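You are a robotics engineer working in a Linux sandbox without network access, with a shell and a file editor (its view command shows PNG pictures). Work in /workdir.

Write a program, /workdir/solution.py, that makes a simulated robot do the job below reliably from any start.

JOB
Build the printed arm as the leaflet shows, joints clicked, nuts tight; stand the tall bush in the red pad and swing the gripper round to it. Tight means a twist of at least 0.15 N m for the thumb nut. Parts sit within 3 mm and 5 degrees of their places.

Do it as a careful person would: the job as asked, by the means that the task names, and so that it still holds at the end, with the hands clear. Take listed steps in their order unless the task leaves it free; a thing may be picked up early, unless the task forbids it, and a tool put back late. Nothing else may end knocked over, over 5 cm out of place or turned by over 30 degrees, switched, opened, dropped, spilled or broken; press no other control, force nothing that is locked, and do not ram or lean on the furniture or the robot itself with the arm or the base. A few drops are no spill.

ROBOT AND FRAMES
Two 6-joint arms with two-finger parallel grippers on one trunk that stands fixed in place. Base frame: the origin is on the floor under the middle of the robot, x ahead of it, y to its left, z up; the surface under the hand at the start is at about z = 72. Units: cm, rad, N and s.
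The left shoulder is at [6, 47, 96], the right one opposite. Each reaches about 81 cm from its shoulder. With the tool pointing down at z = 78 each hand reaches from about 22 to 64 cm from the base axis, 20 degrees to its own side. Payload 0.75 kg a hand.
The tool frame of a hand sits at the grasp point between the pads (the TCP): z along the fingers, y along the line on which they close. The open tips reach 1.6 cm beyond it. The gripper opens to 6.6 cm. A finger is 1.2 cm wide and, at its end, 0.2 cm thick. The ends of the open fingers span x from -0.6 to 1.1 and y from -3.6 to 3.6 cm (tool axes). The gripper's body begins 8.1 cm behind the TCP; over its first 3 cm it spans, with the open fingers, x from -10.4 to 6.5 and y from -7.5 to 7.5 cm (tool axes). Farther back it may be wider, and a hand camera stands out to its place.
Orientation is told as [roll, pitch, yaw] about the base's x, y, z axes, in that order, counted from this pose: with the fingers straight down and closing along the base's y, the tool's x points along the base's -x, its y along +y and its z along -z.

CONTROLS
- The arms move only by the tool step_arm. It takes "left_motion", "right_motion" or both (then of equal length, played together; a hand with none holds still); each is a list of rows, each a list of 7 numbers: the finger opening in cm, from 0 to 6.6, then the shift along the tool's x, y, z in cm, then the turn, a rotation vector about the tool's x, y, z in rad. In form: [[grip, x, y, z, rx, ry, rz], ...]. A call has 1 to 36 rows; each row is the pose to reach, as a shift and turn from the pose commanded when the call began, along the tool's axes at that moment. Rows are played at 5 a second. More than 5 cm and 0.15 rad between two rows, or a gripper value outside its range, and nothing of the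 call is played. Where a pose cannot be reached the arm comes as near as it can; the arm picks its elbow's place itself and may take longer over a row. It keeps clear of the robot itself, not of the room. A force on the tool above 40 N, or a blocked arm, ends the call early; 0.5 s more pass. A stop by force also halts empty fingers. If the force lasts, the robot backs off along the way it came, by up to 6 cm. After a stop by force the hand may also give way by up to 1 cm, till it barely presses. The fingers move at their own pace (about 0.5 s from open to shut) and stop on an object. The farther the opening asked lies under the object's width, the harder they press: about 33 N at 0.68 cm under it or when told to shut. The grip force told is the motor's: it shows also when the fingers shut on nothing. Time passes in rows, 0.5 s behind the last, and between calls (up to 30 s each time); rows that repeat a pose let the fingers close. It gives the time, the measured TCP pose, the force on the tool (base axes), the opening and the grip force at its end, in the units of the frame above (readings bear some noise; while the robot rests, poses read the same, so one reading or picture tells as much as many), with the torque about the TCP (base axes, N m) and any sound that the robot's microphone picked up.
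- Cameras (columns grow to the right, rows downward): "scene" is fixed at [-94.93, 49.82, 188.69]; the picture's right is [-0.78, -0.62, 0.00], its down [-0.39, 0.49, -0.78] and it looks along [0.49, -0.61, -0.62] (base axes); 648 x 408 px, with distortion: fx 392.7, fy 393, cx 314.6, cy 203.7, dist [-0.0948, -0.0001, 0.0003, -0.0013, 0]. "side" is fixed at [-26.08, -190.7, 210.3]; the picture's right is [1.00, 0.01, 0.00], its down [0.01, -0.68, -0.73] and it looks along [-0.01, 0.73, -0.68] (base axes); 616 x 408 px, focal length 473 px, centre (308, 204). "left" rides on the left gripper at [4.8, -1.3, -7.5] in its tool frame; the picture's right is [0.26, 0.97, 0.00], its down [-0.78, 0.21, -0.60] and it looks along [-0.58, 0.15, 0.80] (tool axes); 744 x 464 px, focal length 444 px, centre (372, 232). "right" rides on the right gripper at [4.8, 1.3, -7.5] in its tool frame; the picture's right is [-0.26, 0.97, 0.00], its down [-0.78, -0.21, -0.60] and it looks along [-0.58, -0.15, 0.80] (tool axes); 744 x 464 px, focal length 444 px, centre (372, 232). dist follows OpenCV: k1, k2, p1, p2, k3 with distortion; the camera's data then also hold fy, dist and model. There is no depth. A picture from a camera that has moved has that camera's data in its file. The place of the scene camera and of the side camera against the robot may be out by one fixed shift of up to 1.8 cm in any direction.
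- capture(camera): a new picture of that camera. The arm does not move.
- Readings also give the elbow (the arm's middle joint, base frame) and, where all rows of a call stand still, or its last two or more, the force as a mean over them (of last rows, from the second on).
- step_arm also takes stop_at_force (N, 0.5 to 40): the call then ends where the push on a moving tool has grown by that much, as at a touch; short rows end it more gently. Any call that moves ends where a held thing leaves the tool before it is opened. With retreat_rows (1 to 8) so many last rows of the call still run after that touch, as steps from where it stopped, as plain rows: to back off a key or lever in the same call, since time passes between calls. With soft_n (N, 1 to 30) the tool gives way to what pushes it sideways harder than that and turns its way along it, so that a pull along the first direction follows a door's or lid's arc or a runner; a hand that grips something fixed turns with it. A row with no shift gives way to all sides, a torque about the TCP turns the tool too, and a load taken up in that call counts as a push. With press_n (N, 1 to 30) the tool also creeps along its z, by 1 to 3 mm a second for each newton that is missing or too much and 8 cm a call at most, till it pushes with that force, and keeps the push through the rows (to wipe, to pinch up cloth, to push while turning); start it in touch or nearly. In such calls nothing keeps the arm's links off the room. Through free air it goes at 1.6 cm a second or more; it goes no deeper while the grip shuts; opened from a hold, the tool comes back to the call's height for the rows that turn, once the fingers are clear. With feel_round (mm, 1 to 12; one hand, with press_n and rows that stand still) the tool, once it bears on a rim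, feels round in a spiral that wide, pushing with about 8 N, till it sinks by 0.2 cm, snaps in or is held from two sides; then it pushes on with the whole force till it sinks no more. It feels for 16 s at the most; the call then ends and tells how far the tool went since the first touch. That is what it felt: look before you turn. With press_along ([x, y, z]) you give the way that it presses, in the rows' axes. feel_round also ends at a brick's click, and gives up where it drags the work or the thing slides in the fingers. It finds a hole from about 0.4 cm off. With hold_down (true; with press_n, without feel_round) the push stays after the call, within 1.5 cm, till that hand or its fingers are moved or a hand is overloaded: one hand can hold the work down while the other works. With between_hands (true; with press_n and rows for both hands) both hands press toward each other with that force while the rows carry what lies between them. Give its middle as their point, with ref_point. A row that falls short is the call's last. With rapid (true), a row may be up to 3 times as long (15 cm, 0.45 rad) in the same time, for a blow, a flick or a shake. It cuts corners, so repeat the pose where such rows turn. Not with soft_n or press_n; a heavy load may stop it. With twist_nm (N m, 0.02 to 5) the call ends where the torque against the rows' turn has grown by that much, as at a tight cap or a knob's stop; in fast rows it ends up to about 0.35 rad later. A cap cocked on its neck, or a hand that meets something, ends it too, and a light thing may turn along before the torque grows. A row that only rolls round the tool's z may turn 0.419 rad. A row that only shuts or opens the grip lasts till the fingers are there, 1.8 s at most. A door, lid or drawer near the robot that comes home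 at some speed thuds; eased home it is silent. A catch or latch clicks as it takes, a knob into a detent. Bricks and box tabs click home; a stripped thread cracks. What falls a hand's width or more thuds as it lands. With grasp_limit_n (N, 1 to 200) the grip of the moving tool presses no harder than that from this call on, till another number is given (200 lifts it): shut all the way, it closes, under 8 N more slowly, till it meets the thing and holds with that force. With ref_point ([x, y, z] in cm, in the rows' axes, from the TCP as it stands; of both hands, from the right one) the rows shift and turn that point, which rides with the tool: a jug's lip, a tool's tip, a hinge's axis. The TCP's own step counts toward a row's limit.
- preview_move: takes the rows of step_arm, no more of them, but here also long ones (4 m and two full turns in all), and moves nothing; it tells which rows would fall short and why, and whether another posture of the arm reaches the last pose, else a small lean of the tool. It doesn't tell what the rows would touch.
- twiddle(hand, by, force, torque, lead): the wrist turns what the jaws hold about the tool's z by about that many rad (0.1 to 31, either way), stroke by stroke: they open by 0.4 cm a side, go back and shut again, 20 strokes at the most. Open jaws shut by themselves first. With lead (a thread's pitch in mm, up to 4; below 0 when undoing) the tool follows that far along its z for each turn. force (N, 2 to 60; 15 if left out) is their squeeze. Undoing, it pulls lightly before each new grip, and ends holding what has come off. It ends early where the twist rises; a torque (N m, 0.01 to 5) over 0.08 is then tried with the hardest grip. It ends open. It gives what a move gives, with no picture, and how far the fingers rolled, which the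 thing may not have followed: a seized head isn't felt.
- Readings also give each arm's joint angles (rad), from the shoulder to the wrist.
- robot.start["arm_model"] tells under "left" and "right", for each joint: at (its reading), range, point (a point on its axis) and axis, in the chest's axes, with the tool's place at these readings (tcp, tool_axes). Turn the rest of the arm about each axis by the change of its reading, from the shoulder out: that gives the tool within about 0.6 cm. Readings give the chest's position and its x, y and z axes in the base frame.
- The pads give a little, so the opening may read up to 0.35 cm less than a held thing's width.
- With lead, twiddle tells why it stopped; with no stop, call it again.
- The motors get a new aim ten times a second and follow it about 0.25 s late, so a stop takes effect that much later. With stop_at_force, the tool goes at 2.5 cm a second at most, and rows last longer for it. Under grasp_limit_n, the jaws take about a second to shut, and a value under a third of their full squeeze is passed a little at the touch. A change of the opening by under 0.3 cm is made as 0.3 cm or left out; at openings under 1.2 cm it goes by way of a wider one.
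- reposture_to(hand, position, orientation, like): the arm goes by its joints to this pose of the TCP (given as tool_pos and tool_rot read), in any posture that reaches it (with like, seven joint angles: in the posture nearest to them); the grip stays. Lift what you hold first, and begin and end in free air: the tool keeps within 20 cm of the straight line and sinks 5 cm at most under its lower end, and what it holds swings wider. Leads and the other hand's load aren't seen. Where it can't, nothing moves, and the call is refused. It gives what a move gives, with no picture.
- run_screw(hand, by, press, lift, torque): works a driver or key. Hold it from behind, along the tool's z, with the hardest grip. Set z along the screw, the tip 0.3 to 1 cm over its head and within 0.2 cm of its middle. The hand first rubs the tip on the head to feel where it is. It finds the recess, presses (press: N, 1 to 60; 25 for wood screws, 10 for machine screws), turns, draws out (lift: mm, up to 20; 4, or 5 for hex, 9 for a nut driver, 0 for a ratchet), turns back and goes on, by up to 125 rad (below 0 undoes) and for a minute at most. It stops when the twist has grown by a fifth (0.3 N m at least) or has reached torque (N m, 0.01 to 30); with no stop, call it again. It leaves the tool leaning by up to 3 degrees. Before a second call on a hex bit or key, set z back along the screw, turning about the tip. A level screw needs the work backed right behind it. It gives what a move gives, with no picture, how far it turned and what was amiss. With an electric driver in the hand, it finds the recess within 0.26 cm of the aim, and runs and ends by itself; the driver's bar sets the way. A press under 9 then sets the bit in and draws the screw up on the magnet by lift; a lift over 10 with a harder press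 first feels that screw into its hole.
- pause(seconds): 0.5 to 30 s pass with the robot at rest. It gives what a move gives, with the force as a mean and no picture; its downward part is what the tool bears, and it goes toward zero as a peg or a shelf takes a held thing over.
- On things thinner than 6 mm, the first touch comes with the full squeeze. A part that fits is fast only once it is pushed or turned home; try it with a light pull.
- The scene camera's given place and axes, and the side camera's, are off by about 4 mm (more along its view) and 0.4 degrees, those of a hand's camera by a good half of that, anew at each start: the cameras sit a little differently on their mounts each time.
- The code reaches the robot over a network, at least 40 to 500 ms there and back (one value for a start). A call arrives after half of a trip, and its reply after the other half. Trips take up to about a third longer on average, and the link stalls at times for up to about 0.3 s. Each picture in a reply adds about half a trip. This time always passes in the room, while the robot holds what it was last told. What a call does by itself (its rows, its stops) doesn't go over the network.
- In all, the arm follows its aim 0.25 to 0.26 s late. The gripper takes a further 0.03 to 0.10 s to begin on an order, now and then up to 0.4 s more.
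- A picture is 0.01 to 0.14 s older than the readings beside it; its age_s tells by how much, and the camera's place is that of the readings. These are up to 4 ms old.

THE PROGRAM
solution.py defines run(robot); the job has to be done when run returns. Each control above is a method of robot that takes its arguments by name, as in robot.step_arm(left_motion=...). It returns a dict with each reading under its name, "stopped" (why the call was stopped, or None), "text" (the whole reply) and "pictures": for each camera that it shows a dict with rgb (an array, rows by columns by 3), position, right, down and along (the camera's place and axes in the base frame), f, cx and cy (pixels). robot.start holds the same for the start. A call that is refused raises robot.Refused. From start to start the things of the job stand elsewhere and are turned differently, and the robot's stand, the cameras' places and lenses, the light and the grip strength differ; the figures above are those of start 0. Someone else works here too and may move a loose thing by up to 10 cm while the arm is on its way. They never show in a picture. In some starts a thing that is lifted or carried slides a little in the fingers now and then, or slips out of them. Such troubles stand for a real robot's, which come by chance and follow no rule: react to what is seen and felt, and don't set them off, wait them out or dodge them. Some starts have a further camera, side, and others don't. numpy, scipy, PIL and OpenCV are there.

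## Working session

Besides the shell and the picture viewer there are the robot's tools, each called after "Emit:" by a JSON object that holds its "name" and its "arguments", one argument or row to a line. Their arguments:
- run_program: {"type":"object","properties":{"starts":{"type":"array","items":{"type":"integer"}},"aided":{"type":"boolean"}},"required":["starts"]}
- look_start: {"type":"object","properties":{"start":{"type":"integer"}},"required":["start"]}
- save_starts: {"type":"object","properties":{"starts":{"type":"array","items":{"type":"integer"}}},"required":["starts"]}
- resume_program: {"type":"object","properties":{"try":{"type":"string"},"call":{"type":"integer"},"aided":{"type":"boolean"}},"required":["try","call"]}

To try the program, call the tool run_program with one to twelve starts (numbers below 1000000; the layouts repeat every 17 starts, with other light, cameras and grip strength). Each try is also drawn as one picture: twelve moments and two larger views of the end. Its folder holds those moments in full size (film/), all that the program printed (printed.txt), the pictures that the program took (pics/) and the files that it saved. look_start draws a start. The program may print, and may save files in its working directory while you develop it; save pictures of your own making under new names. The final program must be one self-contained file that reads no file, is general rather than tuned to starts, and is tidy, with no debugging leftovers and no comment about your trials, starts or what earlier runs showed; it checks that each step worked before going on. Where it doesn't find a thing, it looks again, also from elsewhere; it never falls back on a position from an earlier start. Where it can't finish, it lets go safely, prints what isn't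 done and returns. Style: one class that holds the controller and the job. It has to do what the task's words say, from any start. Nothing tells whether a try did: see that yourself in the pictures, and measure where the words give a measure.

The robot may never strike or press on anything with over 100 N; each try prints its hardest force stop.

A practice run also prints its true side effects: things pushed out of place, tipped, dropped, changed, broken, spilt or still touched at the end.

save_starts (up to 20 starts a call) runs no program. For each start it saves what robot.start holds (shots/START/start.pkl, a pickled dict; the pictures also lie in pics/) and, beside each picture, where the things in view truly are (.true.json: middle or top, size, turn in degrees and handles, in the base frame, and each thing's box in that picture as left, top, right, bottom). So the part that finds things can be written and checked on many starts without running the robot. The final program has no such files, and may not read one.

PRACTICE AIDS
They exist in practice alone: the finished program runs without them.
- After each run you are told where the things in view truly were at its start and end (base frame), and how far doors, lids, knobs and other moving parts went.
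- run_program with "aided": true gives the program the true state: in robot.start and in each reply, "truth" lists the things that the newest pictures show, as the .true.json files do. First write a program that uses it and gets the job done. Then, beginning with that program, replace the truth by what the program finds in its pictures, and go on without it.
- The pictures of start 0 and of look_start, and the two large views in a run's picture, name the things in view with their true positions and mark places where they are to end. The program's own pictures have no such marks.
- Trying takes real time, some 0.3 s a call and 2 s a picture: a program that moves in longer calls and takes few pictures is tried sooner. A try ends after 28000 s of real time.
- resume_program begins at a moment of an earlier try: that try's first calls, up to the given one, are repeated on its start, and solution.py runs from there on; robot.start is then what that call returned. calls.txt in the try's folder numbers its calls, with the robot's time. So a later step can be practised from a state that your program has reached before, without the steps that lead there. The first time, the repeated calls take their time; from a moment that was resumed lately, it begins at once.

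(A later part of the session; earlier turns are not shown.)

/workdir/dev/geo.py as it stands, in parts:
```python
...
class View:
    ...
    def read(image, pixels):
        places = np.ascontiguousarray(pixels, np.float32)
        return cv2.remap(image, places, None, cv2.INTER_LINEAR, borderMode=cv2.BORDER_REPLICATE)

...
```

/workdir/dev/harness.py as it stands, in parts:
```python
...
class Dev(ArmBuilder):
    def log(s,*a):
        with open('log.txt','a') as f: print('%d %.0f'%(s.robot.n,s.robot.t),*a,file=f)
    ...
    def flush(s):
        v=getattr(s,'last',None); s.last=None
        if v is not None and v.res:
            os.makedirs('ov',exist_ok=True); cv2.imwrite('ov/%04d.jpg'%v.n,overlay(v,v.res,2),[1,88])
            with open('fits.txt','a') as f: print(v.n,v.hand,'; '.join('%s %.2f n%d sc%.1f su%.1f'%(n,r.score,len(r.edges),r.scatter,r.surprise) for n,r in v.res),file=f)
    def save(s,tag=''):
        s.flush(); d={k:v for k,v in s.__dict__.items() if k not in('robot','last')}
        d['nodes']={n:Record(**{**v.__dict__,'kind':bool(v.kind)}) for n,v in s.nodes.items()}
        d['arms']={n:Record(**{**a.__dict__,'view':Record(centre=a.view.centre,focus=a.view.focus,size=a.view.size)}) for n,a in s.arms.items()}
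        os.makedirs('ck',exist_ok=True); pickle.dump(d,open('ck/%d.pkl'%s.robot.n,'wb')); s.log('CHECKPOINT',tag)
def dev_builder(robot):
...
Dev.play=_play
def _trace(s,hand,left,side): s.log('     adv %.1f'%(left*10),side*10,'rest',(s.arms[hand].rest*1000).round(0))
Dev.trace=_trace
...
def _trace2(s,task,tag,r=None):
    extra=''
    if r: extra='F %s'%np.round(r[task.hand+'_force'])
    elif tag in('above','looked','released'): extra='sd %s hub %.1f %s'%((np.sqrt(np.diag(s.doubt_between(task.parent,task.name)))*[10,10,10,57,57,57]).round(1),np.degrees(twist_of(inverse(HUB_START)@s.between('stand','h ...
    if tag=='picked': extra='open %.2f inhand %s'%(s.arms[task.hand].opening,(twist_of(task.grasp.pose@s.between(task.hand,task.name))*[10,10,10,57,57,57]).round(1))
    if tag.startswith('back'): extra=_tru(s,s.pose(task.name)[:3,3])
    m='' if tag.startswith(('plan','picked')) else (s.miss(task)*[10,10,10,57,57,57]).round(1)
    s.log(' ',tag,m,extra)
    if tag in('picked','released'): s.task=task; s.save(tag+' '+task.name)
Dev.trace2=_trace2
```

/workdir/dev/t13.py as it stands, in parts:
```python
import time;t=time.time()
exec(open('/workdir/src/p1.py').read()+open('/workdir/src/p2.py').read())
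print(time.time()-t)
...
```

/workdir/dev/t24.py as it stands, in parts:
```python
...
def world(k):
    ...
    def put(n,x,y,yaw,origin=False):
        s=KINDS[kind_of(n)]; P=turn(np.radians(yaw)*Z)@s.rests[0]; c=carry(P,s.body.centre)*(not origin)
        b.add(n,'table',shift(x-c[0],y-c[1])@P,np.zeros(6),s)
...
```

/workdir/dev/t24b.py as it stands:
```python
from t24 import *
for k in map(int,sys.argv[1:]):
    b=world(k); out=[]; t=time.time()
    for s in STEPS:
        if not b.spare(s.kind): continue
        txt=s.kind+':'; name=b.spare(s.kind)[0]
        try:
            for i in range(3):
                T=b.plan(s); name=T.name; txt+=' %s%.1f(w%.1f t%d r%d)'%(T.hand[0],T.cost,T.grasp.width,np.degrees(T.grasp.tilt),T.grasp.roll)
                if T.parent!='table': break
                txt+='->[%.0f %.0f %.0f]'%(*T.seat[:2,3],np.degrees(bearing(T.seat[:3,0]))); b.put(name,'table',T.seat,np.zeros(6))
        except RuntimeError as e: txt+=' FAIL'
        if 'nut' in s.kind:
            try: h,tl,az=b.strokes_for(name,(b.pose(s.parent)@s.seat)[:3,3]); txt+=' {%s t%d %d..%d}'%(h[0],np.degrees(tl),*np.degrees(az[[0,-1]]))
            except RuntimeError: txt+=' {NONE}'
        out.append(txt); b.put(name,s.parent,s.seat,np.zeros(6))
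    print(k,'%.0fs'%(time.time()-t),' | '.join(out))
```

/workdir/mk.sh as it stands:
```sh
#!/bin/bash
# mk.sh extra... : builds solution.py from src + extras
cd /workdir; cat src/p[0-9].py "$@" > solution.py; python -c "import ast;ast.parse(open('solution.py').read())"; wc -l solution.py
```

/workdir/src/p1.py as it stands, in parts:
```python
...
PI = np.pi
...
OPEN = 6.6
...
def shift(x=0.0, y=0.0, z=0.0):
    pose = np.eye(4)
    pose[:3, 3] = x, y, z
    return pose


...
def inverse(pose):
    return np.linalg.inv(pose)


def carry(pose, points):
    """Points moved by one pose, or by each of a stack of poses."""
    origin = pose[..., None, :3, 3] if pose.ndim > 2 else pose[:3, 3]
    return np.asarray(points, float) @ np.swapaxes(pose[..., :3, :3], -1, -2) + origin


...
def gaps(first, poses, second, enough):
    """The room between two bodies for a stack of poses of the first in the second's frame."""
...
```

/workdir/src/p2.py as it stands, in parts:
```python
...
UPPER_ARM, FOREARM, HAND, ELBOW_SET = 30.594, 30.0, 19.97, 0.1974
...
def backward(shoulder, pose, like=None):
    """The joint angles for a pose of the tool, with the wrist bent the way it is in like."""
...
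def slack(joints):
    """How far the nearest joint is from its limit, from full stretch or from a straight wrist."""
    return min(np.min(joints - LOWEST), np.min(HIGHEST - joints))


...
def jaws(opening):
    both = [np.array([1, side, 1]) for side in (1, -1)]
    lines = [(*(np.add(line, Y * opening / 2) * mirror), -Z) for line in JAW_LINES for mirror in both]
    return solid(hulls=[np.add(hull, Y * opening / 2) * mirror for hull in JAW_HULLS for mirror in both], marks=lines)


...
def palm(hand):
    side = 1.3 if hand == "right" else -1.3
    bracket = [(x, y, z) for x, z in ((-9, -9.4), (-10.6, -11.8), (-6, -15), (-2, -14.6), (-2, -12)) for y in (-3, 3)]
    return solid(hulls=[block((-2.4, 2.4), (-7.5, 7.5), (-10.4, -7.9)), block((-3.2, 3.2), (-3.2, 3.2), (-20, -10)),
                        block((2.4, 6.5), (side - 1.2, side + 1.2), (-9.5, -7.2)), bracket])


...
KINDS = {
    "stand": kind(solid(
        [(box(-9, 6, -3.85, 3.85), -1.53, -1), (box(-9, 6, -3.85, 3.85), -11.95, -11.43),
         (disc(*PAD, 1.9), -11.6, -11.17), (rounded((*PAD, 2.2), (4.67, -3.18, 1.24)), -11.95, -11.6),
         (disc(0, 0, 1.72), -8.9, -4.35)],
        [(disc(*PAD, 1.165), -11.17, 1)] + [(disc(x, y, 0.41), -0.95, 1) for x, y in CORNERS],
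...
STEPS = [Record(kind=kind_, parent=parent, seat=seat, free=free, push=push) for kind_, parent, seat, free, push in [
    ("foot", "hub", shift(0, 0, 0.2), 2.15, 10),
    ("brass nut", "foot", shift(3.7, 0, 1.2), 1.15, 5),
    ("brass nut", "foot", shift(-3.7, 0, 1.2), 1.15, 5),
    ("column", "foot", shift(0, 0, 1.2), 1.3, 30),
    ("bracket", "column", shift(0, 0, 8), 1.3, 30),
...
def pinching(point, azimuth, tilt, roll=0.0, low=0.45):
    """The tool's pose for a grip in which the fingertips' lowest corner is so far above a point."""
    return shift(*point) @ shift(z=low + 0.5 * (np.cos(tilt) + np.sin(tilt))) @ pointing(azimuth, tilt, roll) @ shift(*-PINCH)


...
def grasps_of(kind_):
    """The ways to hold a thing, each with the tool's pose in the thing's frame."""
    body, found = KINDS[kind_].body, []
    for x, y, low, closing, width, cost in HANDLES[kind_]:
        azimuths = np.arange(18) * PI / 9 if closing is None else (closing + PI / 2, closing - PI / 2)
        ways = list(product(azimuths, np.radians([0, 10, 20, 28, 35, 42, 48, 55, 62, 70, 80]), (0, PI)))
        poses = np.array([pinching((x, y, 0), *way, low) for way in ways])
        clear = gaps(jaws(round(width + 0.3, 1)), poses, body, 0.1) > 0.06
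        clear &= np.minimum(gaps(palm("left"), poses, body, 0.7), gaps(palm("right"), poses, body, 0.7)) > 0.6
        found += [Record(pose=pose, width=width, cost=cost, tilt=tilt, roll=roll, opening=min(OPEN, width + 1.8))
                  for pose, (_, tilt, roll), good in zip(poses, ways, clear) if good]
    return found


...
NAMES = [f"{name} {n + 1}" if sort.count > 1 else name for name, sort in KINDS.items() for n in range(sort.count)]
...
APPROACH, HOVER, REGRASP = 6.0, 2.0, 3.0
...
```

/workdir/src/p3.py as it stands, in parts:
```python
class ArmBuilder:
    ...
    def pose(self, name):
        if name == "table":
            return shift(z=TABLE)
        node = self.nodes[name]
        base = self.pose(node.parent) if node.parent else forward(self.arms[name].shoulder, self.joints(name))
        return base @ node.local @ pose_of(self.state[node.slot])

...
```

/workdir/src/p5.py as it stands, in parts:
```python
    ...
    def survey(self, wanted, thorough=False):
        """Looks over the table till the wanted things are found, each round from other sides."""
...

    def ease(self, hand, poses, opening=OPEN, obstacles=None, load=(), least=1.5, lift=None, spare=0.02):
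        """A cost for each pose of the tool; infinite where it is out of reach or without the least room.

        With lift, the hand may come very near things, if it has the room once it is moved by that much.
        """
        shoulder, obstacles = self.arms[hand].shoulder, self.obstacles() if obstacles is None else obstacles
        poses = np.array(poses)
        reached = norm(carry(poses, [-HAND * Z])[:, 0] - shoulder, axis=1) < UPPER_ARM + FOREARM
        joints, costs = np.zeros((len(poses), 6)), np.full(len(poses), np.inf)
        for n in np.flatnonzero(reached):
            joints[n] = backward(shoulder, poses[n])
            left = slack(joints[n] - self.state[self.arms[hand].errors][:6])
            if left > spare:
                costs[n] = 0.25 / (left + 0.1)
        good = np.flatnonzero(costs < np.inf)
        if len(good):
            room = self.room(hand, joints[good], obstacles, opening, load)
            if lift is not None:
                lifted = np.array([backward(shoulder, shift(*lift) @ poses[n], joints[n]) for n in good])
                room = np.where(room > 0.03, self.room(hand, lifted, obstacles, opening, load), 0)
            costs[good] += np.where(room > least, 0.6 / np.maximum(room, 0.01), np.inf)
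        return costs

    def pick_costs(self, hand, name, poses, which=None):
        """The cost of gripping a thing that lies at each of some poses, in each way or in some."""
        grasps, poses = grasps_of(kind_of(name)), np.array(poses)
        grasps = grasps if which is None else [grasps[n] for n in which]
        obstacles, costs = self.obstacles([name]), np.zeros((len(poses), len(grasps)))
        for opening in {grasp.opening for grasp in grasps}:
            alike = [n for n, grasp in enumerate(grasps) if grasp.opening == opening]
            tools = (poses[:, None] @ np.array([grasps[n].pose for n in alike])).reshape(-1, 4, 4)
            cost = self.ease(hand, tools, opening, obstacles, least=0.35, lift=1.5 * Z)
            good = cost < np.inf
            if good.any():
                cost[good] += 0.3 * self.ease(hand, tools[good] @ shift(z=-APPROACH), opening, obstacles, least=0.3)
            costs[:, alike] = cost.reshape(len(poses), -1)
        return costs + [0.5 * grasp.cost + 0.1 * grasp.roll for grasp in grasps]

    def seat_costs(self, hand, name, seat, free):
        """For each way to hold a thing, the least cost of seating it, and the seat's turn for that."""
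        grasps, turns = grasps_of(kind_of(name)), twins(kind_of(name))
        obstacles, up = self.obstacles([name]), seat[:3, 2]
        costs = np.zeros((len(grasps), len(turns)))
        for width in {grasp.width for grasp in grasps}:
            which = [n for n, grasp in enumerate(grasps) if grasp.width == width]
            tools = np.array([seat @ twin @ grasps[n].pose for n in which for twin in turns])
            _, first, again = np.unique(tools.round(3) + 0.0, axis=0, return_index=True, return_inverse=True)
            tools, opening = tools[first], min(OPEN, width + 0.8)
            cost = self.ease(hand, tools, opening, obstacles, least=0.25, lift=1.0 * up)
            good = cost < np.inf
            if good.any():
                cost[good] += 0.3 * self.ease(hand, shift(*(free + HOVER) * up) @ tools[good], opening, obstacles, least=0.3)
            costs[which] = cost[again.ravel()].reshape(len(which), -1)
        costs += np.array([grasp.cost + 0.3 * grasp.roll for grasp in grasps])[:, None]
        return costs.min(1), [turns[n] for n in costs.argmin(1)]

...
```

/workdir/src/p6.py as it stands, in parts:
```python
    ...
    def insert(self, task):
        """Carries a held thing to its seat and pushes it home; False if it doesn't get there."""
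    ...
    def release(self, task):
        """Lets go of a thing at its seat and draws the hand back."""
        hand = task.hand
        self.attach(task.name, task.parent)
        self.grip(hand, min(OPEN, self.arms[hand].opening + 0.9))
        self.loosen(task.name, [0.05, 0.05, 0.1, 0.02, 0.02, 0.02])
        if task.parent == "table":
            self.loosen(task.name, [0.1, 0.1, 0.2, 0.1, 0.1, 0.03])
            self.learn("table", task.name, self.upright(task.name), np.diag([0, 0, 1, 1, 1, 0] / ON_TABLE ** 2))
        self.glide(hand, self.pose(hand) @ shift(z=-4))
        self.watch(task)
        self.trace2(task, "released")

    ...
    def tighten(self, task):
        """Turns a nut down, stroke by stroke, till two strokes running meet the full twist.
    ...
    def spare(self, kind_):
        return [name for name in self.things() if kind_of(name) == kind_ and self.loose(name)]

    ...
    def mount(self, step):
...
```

```bash
cd /workdir/dev; cat > t33.py <<'E'
from t24 import *
b=world(0)
for s in STEPS[:5]: b.put(b.spare(s.kind)[0],s.parent,s.seat,np.zeros(6))
S=b.pose('bracket')@STEPS[5].seat; br=KINDS['bracket'].body; mo=KINDS['motor'].body
for y,low in((-1.35,-.6),(-1.2,-.6),(-1.5,-.6),(-1.35,-.4)):
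  for t in(20,28,35,42,48,55,62):
    G=pinching((0,y,0),PI/2,np.radians(t),0,low); T=S@G
    r=[gaps(jaws(o),(inverse(b.pose('bracket'))@T)[None],br,2)[0] for o in(1.6,2.0,2.4)]; own=gaps(jaws(1.9),G[None],mo,1)[0]
    print(y,low,t,'bracket',np.round(r,2),'own %.2f'%own,'slack',['%.2f'%slack(backward(b.arms[h].shoulder,T)) for h in b.arms],'palm %.1f'%gaps(palm('right'),(inverse(b.pose('bracket'))@T)[None],br,3)[0])
E
python t33.py
```

```text
-1.35 -0.6 20 bracket [-0.02 -0.21 -0.39] own 0.19 slack ['-0.21', '-0.21'] palm 3.0
-1.35 -0.6 28 bracket [ 0.04 -0.14 -0.17] own 0.18 slack ['-0.21', '0.15'] palm 3.0
-1.35 -0.6 35 bracket [ 0.1   0.02 -0.06] own 0.16 slack ['-0.21', '0.42'] palm 3.0
-1.35 -0.6 42 bracket [0.22 0.14 0.  ] own 0.14 slack ['-0.21', '0.50'] palm 3.0
-1.35 -0.6 48 bracket [0.37 0.14 0.04] own 0.13 slack ['-0.21', '0.54'] palm 3.0
-1.35 -0.6 55 bracket [0.45 0.26 0.1 ] own 0.15 slack ['0.07', '0.53'] palm 3.0
-1.35 -0.6 62 bracket [0.49 0.3  0.17] own 0.17 slack ['0.18', '0.49'] palm 3.0
-1.2 -0.6 20 bracket [-0.04 -0.23 -0.41] own 0.07 slack ['-0.21', '-0.21'] palm 3.0
-1.2 -0.6 28 bracket [ 0.01 -0.17 -0.31] own 0.03 slack ['-0.21', '0.13'] palm 3.0
-1.2 -0.6 35 bracket [ 0.06 -0.11 -0.17] own 0.01 slack ['-0.21', '0.41'] palm 3.0
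-1.2 -0.6 42 bracket [ 0.12  0.07 -0.06] own -0.01 slack ['-0.21', '0.49'] palm 3.0
-1.2 -0.6 48 bracket [ 0.24  0.14 -0.03] own -0.01 slack ['-0.21', '0.53'] palm 3.0
-1.2 -0.6 55 bracket [0.4  0.14 0.03] own 0.00 slack ['0.07', '0.53'] palm 3.0
-1.2 -0.6 62 bracket [0.44 0.25 0.06] own 0.02 slack ['0.18', '0.49'] palm 3.0
-1.5 -0.6 20 bracket [-0.   -0.19 -0.25] own 0.19 slack ['-0.21', '-0.21'] palm 3.0
-1.5 -0.6 28 bracket [ 0.07 -0.03 -0.07] own 0.18 slack ['-0.21', '0.17'] palm 3.0
-1.5 -0.6 35 bracket [ 0.17  0.14 -0.  ] own 0.16 slack ['-0.21', '0.43'] palm 3.0
-1.5 -0.6 42 bracket [0.36 0.15 0.06] own 0.17 slack ['-0.21', '0.50'] palm 3.0
-1.5 -0.6 48 bracket [0.45 0.27 0.14] own 0.16 slack ['-0.21', '0.54'] palm 3.0
-1.5 -0.6 55 bracket [0.49 0.31 0.19] own 0.16 slack ['0.08', '0.53'] palm 3.0
-1.5 -0.6 62 bracket [0.54 0.35 0.22] own 0.16 slack ['0.18', '0.50'] palm 3.0
-1.35 -0.4 20 bracket [ 0.05 -0.13 -0.32] own 0.17 slack ['-0.21', '-0.21'] palm 3.0
-1.35 -0.4 28 bracket [ 0.11 -0.08 -0.19] own 0.16 slack ['-0.21', '0.14'] palm 3.0
-1.35 -0.4 35 bracket [ 0.15 -0.02 -0.06] own 0.14 slack ['-0.21', '0.42'] palm 3.0
-1.35 -0.4 42 bracket [0.22 0.14 0.  ] own 0.14 slack ['-0.21', '0.50'] palm 3.0
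-1.35 -0.4 48 bracket [0.27 0.14 0.06] own 0.14 slack ['-0.21', '0.54'] palm 3.0
-1.35 -0.4 55 bracket [0.42 0.27 0.1 ] own 0.15 slack ['0.06', '0.54'] palm 3.0
-1.35 -0.4 62 bracket [0.52 0.34 0.15] own 0.17 slack ['0.18', '0.50'] palm 3.0
```

```bash
cd /workdir; python - <<'E'
p=open('src/p5.py').read()
a=p.index("    def ease("); b=p.index("    def pick_costs(")
p=p[:a]+'''    def ease(self, hand, poses, opening=OPEN, obstacles=None, least=1.5, spare=0.02):
        """A cost for each pose of the tool; infinite where it is out of reach or without the least room."""
        shoulder, obstacles = self.arms[hand].shoulder, self.obstacles() if obstacles is None else obstacles
        poses = np.array(poses)
        reached = norm(carry(poses, [-HAND * Z])[:, 0] - shoulder, axis=1) < UPPER_ARM + FOREARM
        joints, costs = np.zeros((len(poses), 6)), np.full(len(poses), np.inf)
        for n in np.flatnonzero(reached):
            joints[n] = backward(shoulder, poses[n])
            left = slack(joints[n] - self.state[self.arms[hand].errors][:6])
            if left > spare:
                costs[n] = 0.25 / (left + 0.1)
        good = np.flatnonzero(costs < np.inf)
        if len(good):
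            room = self.room(hand, joints[good], obstacles, opening)
            costs[good] += np.where(room > least, 0.6 / np.maximum(room, 0.01), np.inf)
        return costs

    def ease_at_work(self, hand, tools, opening, obstacles, away):
        """Like ease, for a hand whose fingertips have to come very near things; away are the poses that it comes from."""
        costs = np.zeros(len(tools))
        for weight, poses, least in ((0.2, tools, 0.05), (0.8, tools @ shift(z=-1.3), 0.3), (0.3, away, 0.3)):
            good = costs < np.inf
            if good.any():
                costs[good] += weight * self.ease(hand, poses[good], opening, obstacles, least)
        return costs

'''+p[b:]
p=p.replace('''            cost = self.ease(hand, tools, opening, obstacles, least=0.35, lift=1.5 * Z)
            good = cost < np.inf
            if good.any():
                cost[good] += 0.3 * self.ease(hand, tools[good] @ shift(z=-APPROACH), opening, obstacles, least=0.3)
            costs[:, alike] = cost.reshape(len(poses), -1)
''','''            costs[:, alike] = self.ease_at_work(hand, tools, opening, obstacles, tools @ shift(z=-APPROACH)).reshape(len(poses), -1)
''').replace('''            tools, opening = tools[first], min(OPEN, width + 0.8)
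            cost = self.ease(hand, tools, opening, obstacles, least=0.25, lift=1.0 * up)
            good = cost < np.inf
            if good.any():
                cost[good] += 0.3 * self.ease(hand, shift(*(free + HOVER) * up) @ tools[good], opening, obstacles, least=0.3)
''','''            cost = self.ease_at_work(hand, tools[first], width + 0.4, obstacles, shift(*(free + HOVER) * up) @ tools[first])
''')
open('src/p5.py','w').write(p)
p=open('src/p2.py').read()
p=p.replace("opening=min(OPEN, width + 1.8))","opening=min(OPEN, width + 1.4))")
open('src/p2.py','w').write(p)
p=open('src/p6.py').read()
p=p.replace("self.arms[hand].opening + 0.9","self.arms[hand].opening + 0.6")
open('src/p6.py','w').write(p)
E
cd dev; python t24b.py 0 7 14 16 2>&1 | cut -c1-1500
```

```text
0 10s foot: l3.5(w4.5 t42 r0) | brass nut: l3.1(w2.1 t35 r0) {r t38 96..12} | brass nut: l2.9(w2.1 t20 r0) {l t38 16..-109} | column: l6.9(w1.0 t42 r0) | bracket: l5.7(w1.2 t62 r0) | motor: l6.6(w1.6 t20 r0)->[35 6 0] r3.5(w1.6 t48 r0) | clamp: l3.8(w2.2 t48 r0) | black nut: l2.8(w2.1 t48 r0) {r t54 91..-4} | black nut: l2.7(w2.1 t42 r0) {l t54 10..-97} | upper arm: r3.1(w4.0 t10 r0) | forearm: r3.3(w3.0 t0 r0) | cap: r2.9(w2.4 t10 r0) | body: r3.8(w4.2 t42 r0) | finger: r4.6(w1.6 t28 r0) | finger: r5.2(w1.6 t28 r3) | bush: r1.8(w2.1 t28 r0)
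7 12s foot: l5.7(w1.0 t42 r0) | brass nut: l3.6(w2.1 t48 r0) {r t46 81..9} | brass nut: l2.8(w2.1 t35 r0) {l t38 7..-88} | column: l2.8(w2.4 t48 r0) | bracket: l11.4(w0.5 t55 r0)->[35 20 180] l4.0(w5.2 t48 r0) | motor: l5.6(w3.7 t0 r0)->[35 6 0] r3.0(w1.6 t55 r0) | clamp: l9.0(w2.2 t55 r0) | black nut: l3.4(w2.1 t55 r0) {r t54 76..4} | black nut: l2.8(w2.1 t48 r0) {l t54 1..-82} | upper arm: r8.3(w0.9 t42 r0) | forearm: r3.5(w3.0 t0 r0) | cap: r3.3(w2.4 t35 r0) | body: r3.8(w4.2 t0 r0) | finger: r5.7(w1.6 t20 r0) | finger: r5.4(w1.6 t0 r0) | bush: r2.2(w2.1 t35 r0)
14 16s foot: l3.6(w4.5 t48 r0) | brass nut: l3.5(w2.1 t48 r0) {r t22 105..9} | brass nut: l3.0(w2.1 t35 r0) {l t38 1..-94} | column: l4.2(w3.8 t28 r0)->[45 14 -90] l1.9(w2.4 t55 r0) | bracket: l8.4(w0.5 t55 r0) | motor: l5.7(w3.7 t0 r0)->[35 -0 0] r2.9(w1.6 t55 r0) | clamp: FAIL | black nut: r3.5(w2.1 t42 r0) {r t46 100..-19} | black nut: l2.9(w2.1 t42 r0) {r t46 92..-3} | upper arm: r3.2(w4.0 t10 r0) | forearm: r3.2(w3.0 t10 r0) | body: r11.9(w5.8 t48 r0)->[35 -3 0] r5.1(w4.2 t10 r0) | finger: r3.9(w1.6 t28 r0) | finger: r8.5(w1.6 t48 r0)->[41 -24 -150] r3.7(w1.6 t28 r0) | bush: r1.7(w2.1 t28 r0)
16 12s foot: l3.8(w4.5 t48 r0) | brass nut: l3.6(w2.1 t48 r0) {r t22 105..9} | brass nut: l2.8(w2.1 t35 r0) {l t38 1..-94} | column: FAIL | bracket: l9.0(w0.5 t48 r0) | motor: l5.5(w3.7 t0 r0)->[35 6 0] r3.0(w1.6 t55 r0) | clamp: l9.2(w2.2 t55 r0) | black nut: l3.5(w2.1 t55 r0) {r t54 100..-19} | black nut: l2.8(w2.1 t48 r0) {r t46 92..-3} | upper arm: r3.3(w4.0 t10 r0) | forearm: r3.3(w3.0 t0 r0) | cap: r2.9(w2.4 t20 r0) | body: r6.2(w4.2 t48 r3) | finger: r5.2(w1.6 t28 r0) | finger: r5.3(w1.6 t35 r3) | bush: r1.7(w2.1 t28 r0)
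```

```bash
cd /workdir; python - <<'E'
p=open('src/p5.py').read()
p=p.replace("costs += np.array([grasp.cost + 0.3 * grasp.roll for grasp in grasps])[:, None]","costs += np.array([np.inf if grasp.cost >= 3 else grasp.cost + 0.3 * grasp.roll for grasp in grasps])[:, None]")
open('src/p5.py','w').write(p)
p=open('dev/harness.py').read()
p=p.replace("s.task=task; s.save(tag+' '+task.name)","s.task=task; s.phase=tag; s.save(tag+' '+task.name)")
p=p.replace("def _trace(s,hand,left,side): s.log(","def _trace(s,hand,left,side): s.log(")
open('dev/harness.py','w').write(p)
E
cat > dev/main.py <<'E'
def run(robot):
    b=dev_builder(robot); t0=time.time()
    cfg=dict(l.split('=') for l in open('/workdir/dev/cfg.txt').read().split())
    try:
        if not b.resumed: b.survey(NAMES,True); b.done=0; b.phase=None; b.save('survey')
        if not hasattr(b,'done'): b.done=1; b.phase=None
        if b.phase=='picked' and b.task.parent=='table': b.lay(b.task)
        elif b.phase and b.task.parent!='table':
            task=b.task
            if b.phase=='picked':
                assert b.insert(task); b.release(task)
            if 'nut' in task.name: assert b.tighten(task)
            b.done+=1
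        while b.done<int(cfg.get('till',16)):
            if b.done not in eval(cfg.get('skip','()')): b.mount(STEPS[b.done])
            b.done+=1; b.phase=None; b.save('step %d real %.0f'%(b.done,time.time()-t0))
    except Exception: b.log(traceback.format_exc()[-900:])
    b.flush()
E
echo "till=16" > dev/cfg.txt; echo 018_start0 123 > dev/resume.txt; ./mk.sh dev/harness.py dev/main.py
```

```text
1735 solution.py
```

Emit:
{"name": "resume_program", "arguments": {
  "try": "018_start0",
  "call": 123,
  "aided": true
}}

```text
start 0: the program ran to its end; ended at 1463 s after 564 calls; force stops 0; side effects: none; picture: runs/023_start0/film.png
truly, at the start (base frame, cm): arm foot middle [55.3, 15.9, 73.2], turned -66.0 degrees; gear motor middle [43.8, 7.7, 73.9], turned -120.0 degrees; motor clamp middle [31.3, -3.5, 72.5], turned -93.0 degrees; tall bush middle [29.1, -19.5, 73.8], turned -100.0 degrees; arm column middle [63.6, 7.4, 76.6], turned -106.0 degrees; shoulder bracket middle [67.9, 16.5, 75.6], turned -92.0 degrees; upper arm middle [55.1, -27.5, 73.6], turned -90.0 degrees; forearm middle [48.8, -25.5, 73.2], turned -12.0 degrees; elbow cap middle [32.5, -13.1, 72.7], turned -96.0 degrees; gripper body middle [38.9, -21.4, 73.2], turned -101.0 degrees; gripper finger middle [37.1, -28.5, 72.6], turned -93.0 degrees; gripper finger middle [37.1, -32.9, 72.6], turned -78.0 degrees; thumb nut middle [40.7, 29.3, 72.7], turned 143.0 degrees; thumb nut middle [35.4, 8.6, 72.7], turned -177.0 degrees; thumb nut middle [41.4, 22.0, 72.7], turned -163.0 degrees; thumb nut middle [35.8, 20.8, 72.7], turned -177.0 degrees
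truly, at the end (base frame, cm): arm foot middle [52.4, 0.5, 85.4], turned -142.0 degrees; gear motor middle [43.8, 7.7, 73.9], turned -120.0 degrees; motor clamp middle [31.3, -3.5, 72.5], turned -93.0 degrees; tall bush middle [29.1, -19.5, 73.8], turned -100.0 degrees; arm column middle [63.6, 7.4, 76.6], turned -106.0 degrees; shoulder bracket middle [67.9, 16.5, 75.6], turned -92.0 degrees; upper arm middle [55.1, -27.5, 73.6], turned -90.0 degrees; forearm middle [48.8, -25.5, 73.2], turned -12.0 degrees; elbow cap middle [32.5, -13.1, 72.7], turned -96.0 degrees; gripper body middle [38.9, -21.4, 73.2], turned -101.0 degrees; gripper finger middle [37.1, -28.5, 72.6], turned -93.0 degrees; gripper finger middle [37.1, -32.9, 72.6], turned -78.0 degrees; thumb nut middle [49.6, -1.8, 86.1], turned -47.0 degrees; thumb nut middle [55.4, 2.8, 86.1], turned 140.0 degrees; thumb nut middle [41.4, 22.0, 72.7], turned -163.0 degrees; thumb nut middle [35.8, 20.8, 72.7], turned -177.0 degrees
```

```bash
cd /workdir; grep -v "adv " runs/023_start0/log.txt | cut -c1-200 | head -150
```

```text
123 0   plan brass nut 2 left to foot 3.1 w2.1 t42 r0  
136 263   picked  open 2.03 inhand [ 0.9  0.7  1.8 -0.   0.  -0. ]
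136 263 CHECKPOINT picked brass nut 2
148 286   above [-0.2 -0.7 17.4 -0.7  0.2 -0.3] sd [0.2 0.2 0.2 0.3 0.3 1.1] hub -0.0 [53.4, -3.0, 87.8] y49.0 t0
153 296   lowered [ 1.2  0.3  6.5  0.1 -0.1 -0.3] 
154 297   bear 2 [ 1.2  0.5  6.3  0.4 -0.3 -0.2] F [ 12. -11.   6.]
155 299   bear 5 [ 1.1  0.6  6.5  0.5 -0.5 -0.3] F [ 0. -2.  8.]
157 299   looked [ 0.3 -0.5  6.1 -0.5  0.4 -0.1] sd [0.5 0.3 0.4 0.5 0.4 1.2] hub -0.1 [53.4, -3.1, 86.7] y49.0 t0
162 307   released [ 0.7 -0.2  5.7 -1.   0.7  0.1] sd [0.2 0.2 0.2 0.6 0.5 1.6] hub -0.1 [53.4, -3.1, 86.7] y49.0 t0
162 307 CHECKPOINT released brass nut 2
162 307   strokes right 38 [90.43 12.43] [ 0.   0.   5.7  0.   0.  -0. ] 
175 338   end -0.10 [ 0.9 -0.3 -0.9] [ 0.1 -0.1  5.3  0.  -0.4  0.1] 
177 343   back [-0.6 -0.5 -1.2] [ 0.1 -0.1  5.3  0.  -0.4  0.1] [53.5, -3.1, 86.7] y-31.0 t0
179 347   end -0.16 [ 0.3 -0.3 -1.2] [ 0.1 -0.1  5.1  0.  -0.4  0.1] 
181 353   back [-0.7  0.2 -0.4] [ 0.1 -0.1  5.1  0.  -0.4  0.1] [53.4, -3.1, 86.7] y-110.0 t0
183 357   end -0.19 [1.7 0.  0.1] [ 0.1 -0.1  5.   0.  -0.4  0.1] 
185 362   back [-0.9 -0.2 -0.1] [ 0.1 -0.1  5.   0.  -0.4  0.1] [53.5, -3.1, 86.6] y174.0 t0
187 367   end -0.14 [ 1.  -0.1 -0.6] [ 0.1 -0.1  4.8  0.  -0.4  0.1] 
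189 372   back [ 0.5 -0.5 -0.6] [ 0.1 -0.1  4.8  0.  -0.4  0.1] [53.5, -3.1, 86.6] y92.0 t0
192 378   end -0.13 [ 0.8 -0.  -0.7] [ 0.1  0.1  4.8  0.1 -0.7  0.1] 
194 383   back [-0.  -0.  -0.4] [ 0.1  0.1  4.8  0.1 -0.7  0.1] [53.5, -3.1, 86.6] y15.0 t0
196 388   end -0.20 [ 0.8  0.2 -0.1] [ 0.1  0.1  4.6  0.1 -0.7  0.1] 
198 393   back [-0.2  0.1 -0.1] [ 0.1  0.1  4.6  0.1 -0.7  0.1] [53.5, -3.1, 86.6] y-64.0 t0
200 397   end -0.23 [1.1 0.1 0.4] [ 0.1  0.1  4.5  0.1 -0.7  0.1] 
202 402   back [-0.6  0.9 -0.1] [ 0.1  0.1  4.5  0.1 -0.7  0.1] [53.5, -3.1, 86.5] y-143.0 t0
204 406   end -0.17 [1.5 0.1 0. ] [ 0.1  0.1  4.3  0.1 -0.7  0.1] 
206 412   back [ 0.1 -0.8 -0.3] [ 0.1  0.1  4.3  0.1 -0.7  0.1] [53.5, -3.1, 86.5] y142.0 t0
209 417   end -0.17 [0.8 0.  0.3] [ 0.1  0.1  4.1 -0.1 -0.9  0.1] 
211 422   back [ 0.6 -0.7  0.3] [ 0.1  0.1  4.1 -0.1 -0.9  0.1] [53.5, -3.1, 86.5] y60.0 t0
213 426   end -0.23 [-0.3  0.2  0.6] [ 0.1  0.1  3.9 -0.1 -0.9  0.1] 
215 431   back [0.2 0.4 0.7] [ 0.1  0.1  3.9 -0.1 -0.9  0.1] [53.5, -3.1, 86.5] y-18.0 t0
217 435   end -0.22 [ 0.9 -0.1  1.1] [ 0.1  0.1  3.8 -0.1 -0.9  0.1] 
219 440   back [0.2 0.1 0.1] [ 0.1  0.1  3.8 -0.1 -0.9  0.1] [53.5, -3.1, 86.5] y-95.0 t0
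221 445   end -0.22 [0.6 0.  0.2] [ 0.1  0.1  3.6 -0.1 -0.9  0.1] 
223 450   back [-0.2 -0.3 -0.6] [ 0.1  0.1  3.6 -0.1 -0.9  0.1] [53.5, -3.1, 86.4] y-174.0 t0
226 456   end -0.17 [ 0.6  0.2 -0.1] [ 0.1  0.2  3.3 -0.1 -1.   0.2] 
228 461   back [-0.3  0.3  0.1] [ 0.1  0.2  3.3 -0.1 -1.   0.2] [53.5, -3.1, 86.4] y111.0 t0
230 465   end -0.21 [ 0.7 -0.   0.2] [ 0.1  0.2  3.2 -0.1 -1.   0.2] 
232 471   back [-0.2  0.3 -0.1] [ 0.1  0.2  3.2 -0.1 -1.   0.2] [53.4, -3.1, 86.4] y30.0 t0
234 476   end -0.17 [ 0.9  0.3 -0.1] [ 0.1  0.2  3.  -0.1 -1.   0.2] 
236 481   back [-0.5  0.3 -1. ] [ 0.1  0.2  3.  -0.1 -1.   0.2] [53.5, -3.1, 86.4] y-48.0 t0
238 486   end -0.23 [ 0.7  0.1 -0.7] [ 0.1  0.2  2.8 -0.1 -1.   0.2] 
240 491   back [ 0.3 -0.5  0.3] [ 0.1  0.2  2.8 -0.1 -1.   0.2] [53.5, -3.1, 86.3] y-126.0 t0
243 496   end -0.23 [1.2 0.4 0.3] [ 0.1  0.2  2.5 -0.1 -1.2  0.2] 
245 502   back [-0.3  0.2  0.9] [ 0.1  0.2  2.5 -0.1 -1.2  0.2] [53.5, -3.1, 86.3] y151.0 t0
247 506   end -0.16 [0.6 0.4 0.9] [ 0.1  0.2  2.3 -0.1 -1.2  0.2] 
249 511   back [ 0.2  0.7 -0.6] [ 0.1  0.2  2.3 -0.1 -1.2  0.2] [53.5, -3.1, 86.3] y72.0 t0
251 516   end -0.17 [ 0.7  0.3 -0.2] [ 0.1  0.2  2.1 -0.1 -1.2  0.2] 
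253 521   back [-0.4  0.  -0.9] [ 0.1  0.2  2.1 -0.1 -1.2  0.2] [53.5, -3.1, 86.3] y-5.0 t0
255 526   end -0.04 [ 0.6  0.3 -1. ] [ 0.1  0.2  1.9 -0.1 -1.2  0.2] 
257 530   back [ 0.7 -0.7  0.5] [ 0.1  0.2  1.9 -0.1 -1.2  0.2] [53.4, -3.1, 86.3] y-84.0 t0
260 536   end -0.15 [0.9 0.4 1.5] [ 0.1  0.3  1.6 -0.2 -1.3  0.2] 
262 540   back [ 0.8 -0.1  0.6] [ 0.1  0.3  1.6 -0.2 -1.3  0.2] [53.5, -3.1, 86.2] y-159.0 t0
266 547   probe 0.06 [-0.05 -0.16] [ 0.1  0.3  1.6 -0.2 -1.3  0.2] 
267 550   end -0.16 [0.7 0.3 0.7] [ 0.1  0.3  1.4 -0.2 -1.3  0.2] 
269 555   back [-0.5 -0.3  0.5] [ 0.1  0.3  1.4 -0.2 -1.3  0.2] [53.5, -3.1, 86.2] y120.0 t0
273 562   probe -0.02 [-0.16 -0.03] [ 0.1  0.3  1.4 -0.2 -1.3  0.2] 
274 565   end -0.11 [0.5 0.3 1.1] [ 0.1  0.3  1.2 -0.2 -1.3  0.2] 
276 570   back [-0.6 -0.6 -0.3] [ 0.1  0.3  1.2 -0.2 -1.3  0.2] [53.5, -3.1, 86.2] y41.0 t0
280 577   probe -0.03 [-0.08 -0.06] [ 0.1  0.3  1.2 -0.2 -1.3  0.2] 
281 580   end -0.15 [ 0.3  0.4 -0.2] [ 0.1  0.3  1.1 -0.2 -1.3  0.2] 
283 585   back [-0.1  0.9 -0. ] [ 0.1  0.3  1.1 -0.2 -1.3  0.2] [53.5, -3.1, 86.2] y-35.0 t0
288 592   probe 0.05 [-0.03 -0.13] [ 0.1  0.3  0.9 -0.2 -1.3  0.3] 
289 596   end -0.11 [1.4 0.7 0.5] [ 0.1  0.3  0.7 -0.2 -1.3  0.3] 
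291 600   back [-0.8  0.2  0.3] [ 0.1  0.3  0.7 -0.2 -1.3  0.3] [53.5, -3.1, 86.1] y-114.0 t0
295 607   probe 0.00 [-0.16 -0.11] [ 0.1  0.3  0.7 -0.2 -1.3  0.3] 
296 610   end -0.19 [0.7 0.6 0.2] [ 0.1  0.3  0.6 -0.2 -1.3  0.3] 
298 615   back [-0.3  0.6 -0.1] [ 0.1  0.3  0.6 -0.2 -1.3  0.3] [53.5, -3.1, 86.1] y169.0 t0
302 621   probe 0.02 [-0.16 -0.05] [ 0.1  0.3  0.6 -0.2 -1.3  0.3] 
303 624   end -0.11 [1.  0.4 0.2] [ 0.1  0.3  0.4 -0.2 -1.3  0.3] 
305 629   back [ 0.4 -0.1  0. ] [ 0.1  0.3  0.4 -0.2 -1.3  0.3] [53.5, -3.1, 86.1] y90.0 t0
309 635   probe -0.03 [0.01 0.01] [ 0.1  0.3  0.4 -0.2 -1.3  0.3] 
310 639   end 0.10 [1.6 0.6 0.1] [ 0.1  0.3  0.2 -0.2 -1.3  0.3] 
312 644   back [0.8 0.2 0.2] [ 0.1  0.3  0.2 -0.2 -1.3  0.3] [53.5, -3.1, 86.1] y31.0 t0
317 651   probe 0.09 [-0.08  0.07] [ 0.1  0.3  0.1 -0.2 -1.4  0.4] 
318 654   end 0.01 [0.9 0.3 0.8] [ 0.1  0.3  0.  -0.2 -1.4  0.4] 
320 659   back [ 0.7 -0.3 -0.5] [ 0.1  0.3  0.  -0.2 -1.4  0.4] [53.3, -3.1, 86.1] y25.0 t0
324 665   probe 0.07 [-0.17 -0.03] [ 0.1  0.3  0.  -0.2 -1.4  0.4] 
325 669   end -0.03 [0.8 0.3 0.6] [ 0.1  0.3  0.  -0.2 -1.4  0.4] 
327 674   back [-0.4 -0.1  0.2] [ 0.1  0.3  0.  -0.2 -1.4  0.4] [53.3, -3.1, 86.1] y24.0 t0
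331 680   probe 0.08 [-0.03 -0.07] [ 0.1  0.3  0.  -0.2 -1.4  0.4] 
332 684   end -0.03 [2.1 0.6 0.6] [ 0.1  0.3  0.  -0.2 -1.4  0.4] 
334 689   back [ 0.4 -0.7 -0.3] [ 0.1  0.3  0.  -0.2 -1.4  0.4] [53.2, -3.1, 86.1] y22.0 t0
338 695   probe -0.03 [0.03 0.01] [ 0.1  0.3  0.  -0.2 -1.4  0.4] 
339 698   end -0.00 [1.1 0.7 0.1] [ 0.1  0.3 -0.  -0.2 -1.4  0.4] 
341 703   back [-0.1 -0.8  0.3] [ 0.1  0.3 -0.  -0.2 -1.4  0.4] [53.2, -3.1, 86.1] y20.0 t0
346 710   probe 0.11 [-0.04 -0.17] [ 0.2  0.3  0.  -0.2 -1.4  0.4] 
347 713   end -0.06 [2.2 0.9 0.3] [ 0.2  0.3  0.  -0.2 -1.4  0.4] 
349 718   back [0.1 0.9 0.1] [ 0.2  0.3  0.  -0.2 -1.4  0.4] [53.3, -3.1, 86.1] y21.0 t0
353 724   probe 0.06 [ 0.  -0.1] [ 0.2  0.3  0.  -0.2 -1.4  0.4] 
354 728   end -0.01 [1.5 0.9 0.4] [ 0.2  0.3 -0.  -0.2 -1.4  0.4] 
356 733   back [-0.  -0.4 -0.2] [ 0.2  0.3 -0.  -0.2 -1.4  0.4] [53.2, -3.1, 86.1] y18.0 t0
360 739   probe 0.15 [ 0.03 -0.17] [ 0.2  0.3 -0.  -0.2 -1.4  0.4] 
361 742   end 0.07 [2.  0.7 0.4] [ 0.2  0.3 -0.  -0.2 -1.4  0.4] 
363 748   back [-0.3 -0.   0.3] [ 0.2  0.3 -0.  -0.2 -1.4  0.4] [53.2, -3.1, 86.1] y18.0 t0
367 754   probe 0.13 [ 0.02 -0.05] [ 0.2  0.3 -0.  -0.2 -1.4  0.4] 
368 757   end 0.14 [2.8 1.  0.6] [ 0.2  0.3 -0.  -0.2 -1.4  0.4] 
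370 762   back [0.  0.3 0.5] [ 0.2  0.3 -0.  -0.2 -1.4  0.4] [53.1, -3.1, 86.1] y16.0 t0
375 770   probe 0.05 [ 0.06 -0.11] [ 0.2  0.3  0.  -0.2 -1.4  0.3] 
376 773   end -0.02 [2.9 1.  0.3] [ 0.2  0.3  0.  -0.2 -1.4  0.3] 
378 778   back [ 0.4 -0.1 -0.3] [ 0.2  0.3  0.  -0.2 -1.4  0.3] [53.2, -3.1, 86.1] y16.0 t0
382 785   probe -0.01 [0.1  0.04] [ 0.2  0.3  0.  -0.2 -1.4  0.3] 
383 788   end 0.06 [1.1 0.6 0.2] [ 0.2  0.3  0.  -0.2 -1.4  0.3] 
385 793   back [ 0.5 -0.1 -0.4] [ 0.2  0.3  0.  -0.2 -1.4  0.3] [53.1, -3.1, 86.1] y15.0 t0
389 800   probe -0.06 [0.13 0.09] [ 0.2  0.3  0.  -0.2 -1.4  0.3] 
390 803   end 0.06 [ 1.3  0.9 -0.4] [ 0.2  0.3  0.  -0.2 -1.4  0.3] 
392 808   back [-0.5 -0.6 -0.2] [ 0.2  0.3  0.  -0.2 -1.4  0.3] [53.0, -3.2, 86.1] y13.0 t0
396 815   probe -0.01 [0.14 0.02] [ 0.2  0.3  0.  -0.2 -1.4  0.3] 
397 818   end 0.11 [2.3 0.9 0.3] [ 0.2  0.3  0.  -0.2 -1.4  0.3] 
399 824   back [ 0.6  1.2 -0.2] [ 0.2  0.3  0.  -0.2 -1.4  0.3] [53.1, -3.1, 86.1] y14.0 t0
404 831   probe -0.00 [0.19 0.15] [ 0.1  0.3  0.1 -0.2 -1.4  0.2] 
405 835   end 0.17 [ 1.1  0.8 -0.1] [ 0.1  0.3  0.  -0.2 -1.4  0.2] 
407 840   back [-0.3 -0.6  0.3] [ 0.1  0.3  0.  -0.2 -1.4  0.2] [53.1, -3.2, 86.1] y12.0 t0
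411 847   probe -0.13 [0.28 0.22] [ 0.1  0.3  0.  -0.2 -1.4  0.2] 
412 850   end 0.03 [1.4 0.7 0.1] [ 0.1  0.3  0.  -0.2 -1.4  0.2] 
414 855   back [-0.8 -0.4  0.2] [ 0.1  0.3  0.  -0.2 -1.4  0.2] [53.1, -3.2, 86.1] y12.0 t0
418 862   probe 0.04 [0.13 0.05] [ 0.1  0.3  0.  -0.2 -1.4  0.2] 
419 865   end 0.10 [2.2 1.1 0.7] [ 0.1  0.3  0.  -0.2 -1.4  0.2] 
421 870   back [0.5 0.2 0.1] [ 0.1  0.3  0.  -0.2 -1.4  0.2] [53.0, -3.2, 86.1] y11.0 t0
425 876   probe -0.02 [0.16 0.13] [ 0.1  0.3  0.  -0.2 -1.4  0.2] 
426 880   end 0.08 [ 0.7  0.6 -0.2] [ 0.1  0.3  0.  -0.2 -1.4  0.2] 
428 884   back [ 0.2  0.6 -0. ] [ 0.1  0.3  0.  -0.2 -1.4  0.2] [53.1, -3.2, 86.1] y11.0 t0
433 892   probe 0.06 [0.08 0.01] [ 0.2  0.4  0.1 -0.2 -1.4  0.1] 
434 895   end 0.12 [ 1.3  0.8 -0.3] [ 0.2  0.4 -0.  -0.2 -1.4  0.1] 
436 900   back [-0.4 -0.7  0.2] [ 0.2  0.4 -0.  -0.2 -1.4  0.1] [53.1, -3.2, 86.1] y10.0 t0
440 907   probe -0.03 [0.26 0.11] [ 0.2  0.4 -0.  -0.2 -1.4  0.1] 
441 910   end 0.06 [2.7 1.3 0. ] [ 0.2  0.4 -0.  -0.2 -1.4  0.1] 
443 916   back [-0.   0.6 -0.3] [ 0.2  0.4 -0.  -0.2 -1.4  0.1] [53.0, -3.2, 86.1] y9.0 t0
447 922   probe -0.14 [0.28 0.23] [ 0.2  0.4 -0.  -0.2 -1.4  0.1] 
451 928 CHECKPOINT step 2 real 542
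451 928   plan brass nut 1 left to foot 2.8 w2.1 t35 r0  
464 950   picked  open 2.03 inhand [ 0.2  1.2  1.3  1.5  0.5 -0. ]
464 950 CHECKPOINT picked brass nut 1
475 973   above [-0.4  1.1 15.7  0.9  0.6  0. ] sd [0.2 0.2 0.1 0.3 0.3 1. ] hub -7.2 [51.8, 4.2, 87.7] y-138.0 t1
483 986   lowered [ 0.1 -1.   7.9 -0.2 -0.2  0.2] 
484 987   bear 2 [ 0.  -0.6  7.9 -0.3  0.2 -0. ] F [ 6. -5.  6.]
485 989   bear 5 [ 0.1 -0.6  7.8 -0.6  0.5  0.6] F [ 3. -2.  9.]
487 989   looked [ 2.4 -1.3  7.9 -0.9  0.5 -4.4] sd [0.2 0.2 0.2 0.4 0.4 1.1] hub -2.0 [51.9, 4.1, 86.9] y-137.0 t2
495 1001   above [-0.4 -0.6 21.4 -0.5 -0.   0.1] sd [0.2 0.2 0.1 0.3 0.3 1.1] hub -1.9 [51.6, 4.0, 88.2] y-132.0 t2
503 1014   lowered [ 0.5 -0.9  5.8  0.6 -0.  -0.1] 
504 1016   bear 2 [ 0.6 -1.1  5.7 -0.2  0.1  0.2] F [ 7. -6.  9.]
505 1018   bear 5 [ 0.8 -1.1  5.9 -0.6  0.2  0.2] F [ 8. -6. 11.]
507 1018   looked [0.4 0.2 5.9 1.  0.1 0.2] sd [0.2 0.2 0.2 0.4 0.4 1.2] hub -1.6 [51.6, 4.1, 86.7] y-131.0 t0
512 1025   released [ 0.3  0.   5.8  1.4 -0.2  0.4] sd [0.2 0.2 0.2 0.6 0.6 1.5] hub -1.5 [51.6, 4.1, 86.7] y-129.0 t0
512 1025 CHECKPOINT released brass nut 1
512 1025   strokes left 30 [  11.14 -102.86] [-0.   0.   5.8  0.   0.  -0. ] 
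525 1054   end -0.12 [0.4 2.2 1.1] [0.1 0.1 5.5 0.1 0.6 0.1] 
527 1059   back [-0.2  1.2  1.4] [0.1 0.1 5.5 0.1 0.6 0.1] [51.6, 4.1, 86.7] y119.0 t0
529 1064   end -0.11 [-0.   0.4  1.2] [0.1 0.1 5.3 0.1 0.6 0.1] 
531 1070   back [-0.4  0.7  0.1] [0.1 0.1 5.3 0.1 0.6 0.1] [51.5, 4.1, 86.6] y4.0 t0
```

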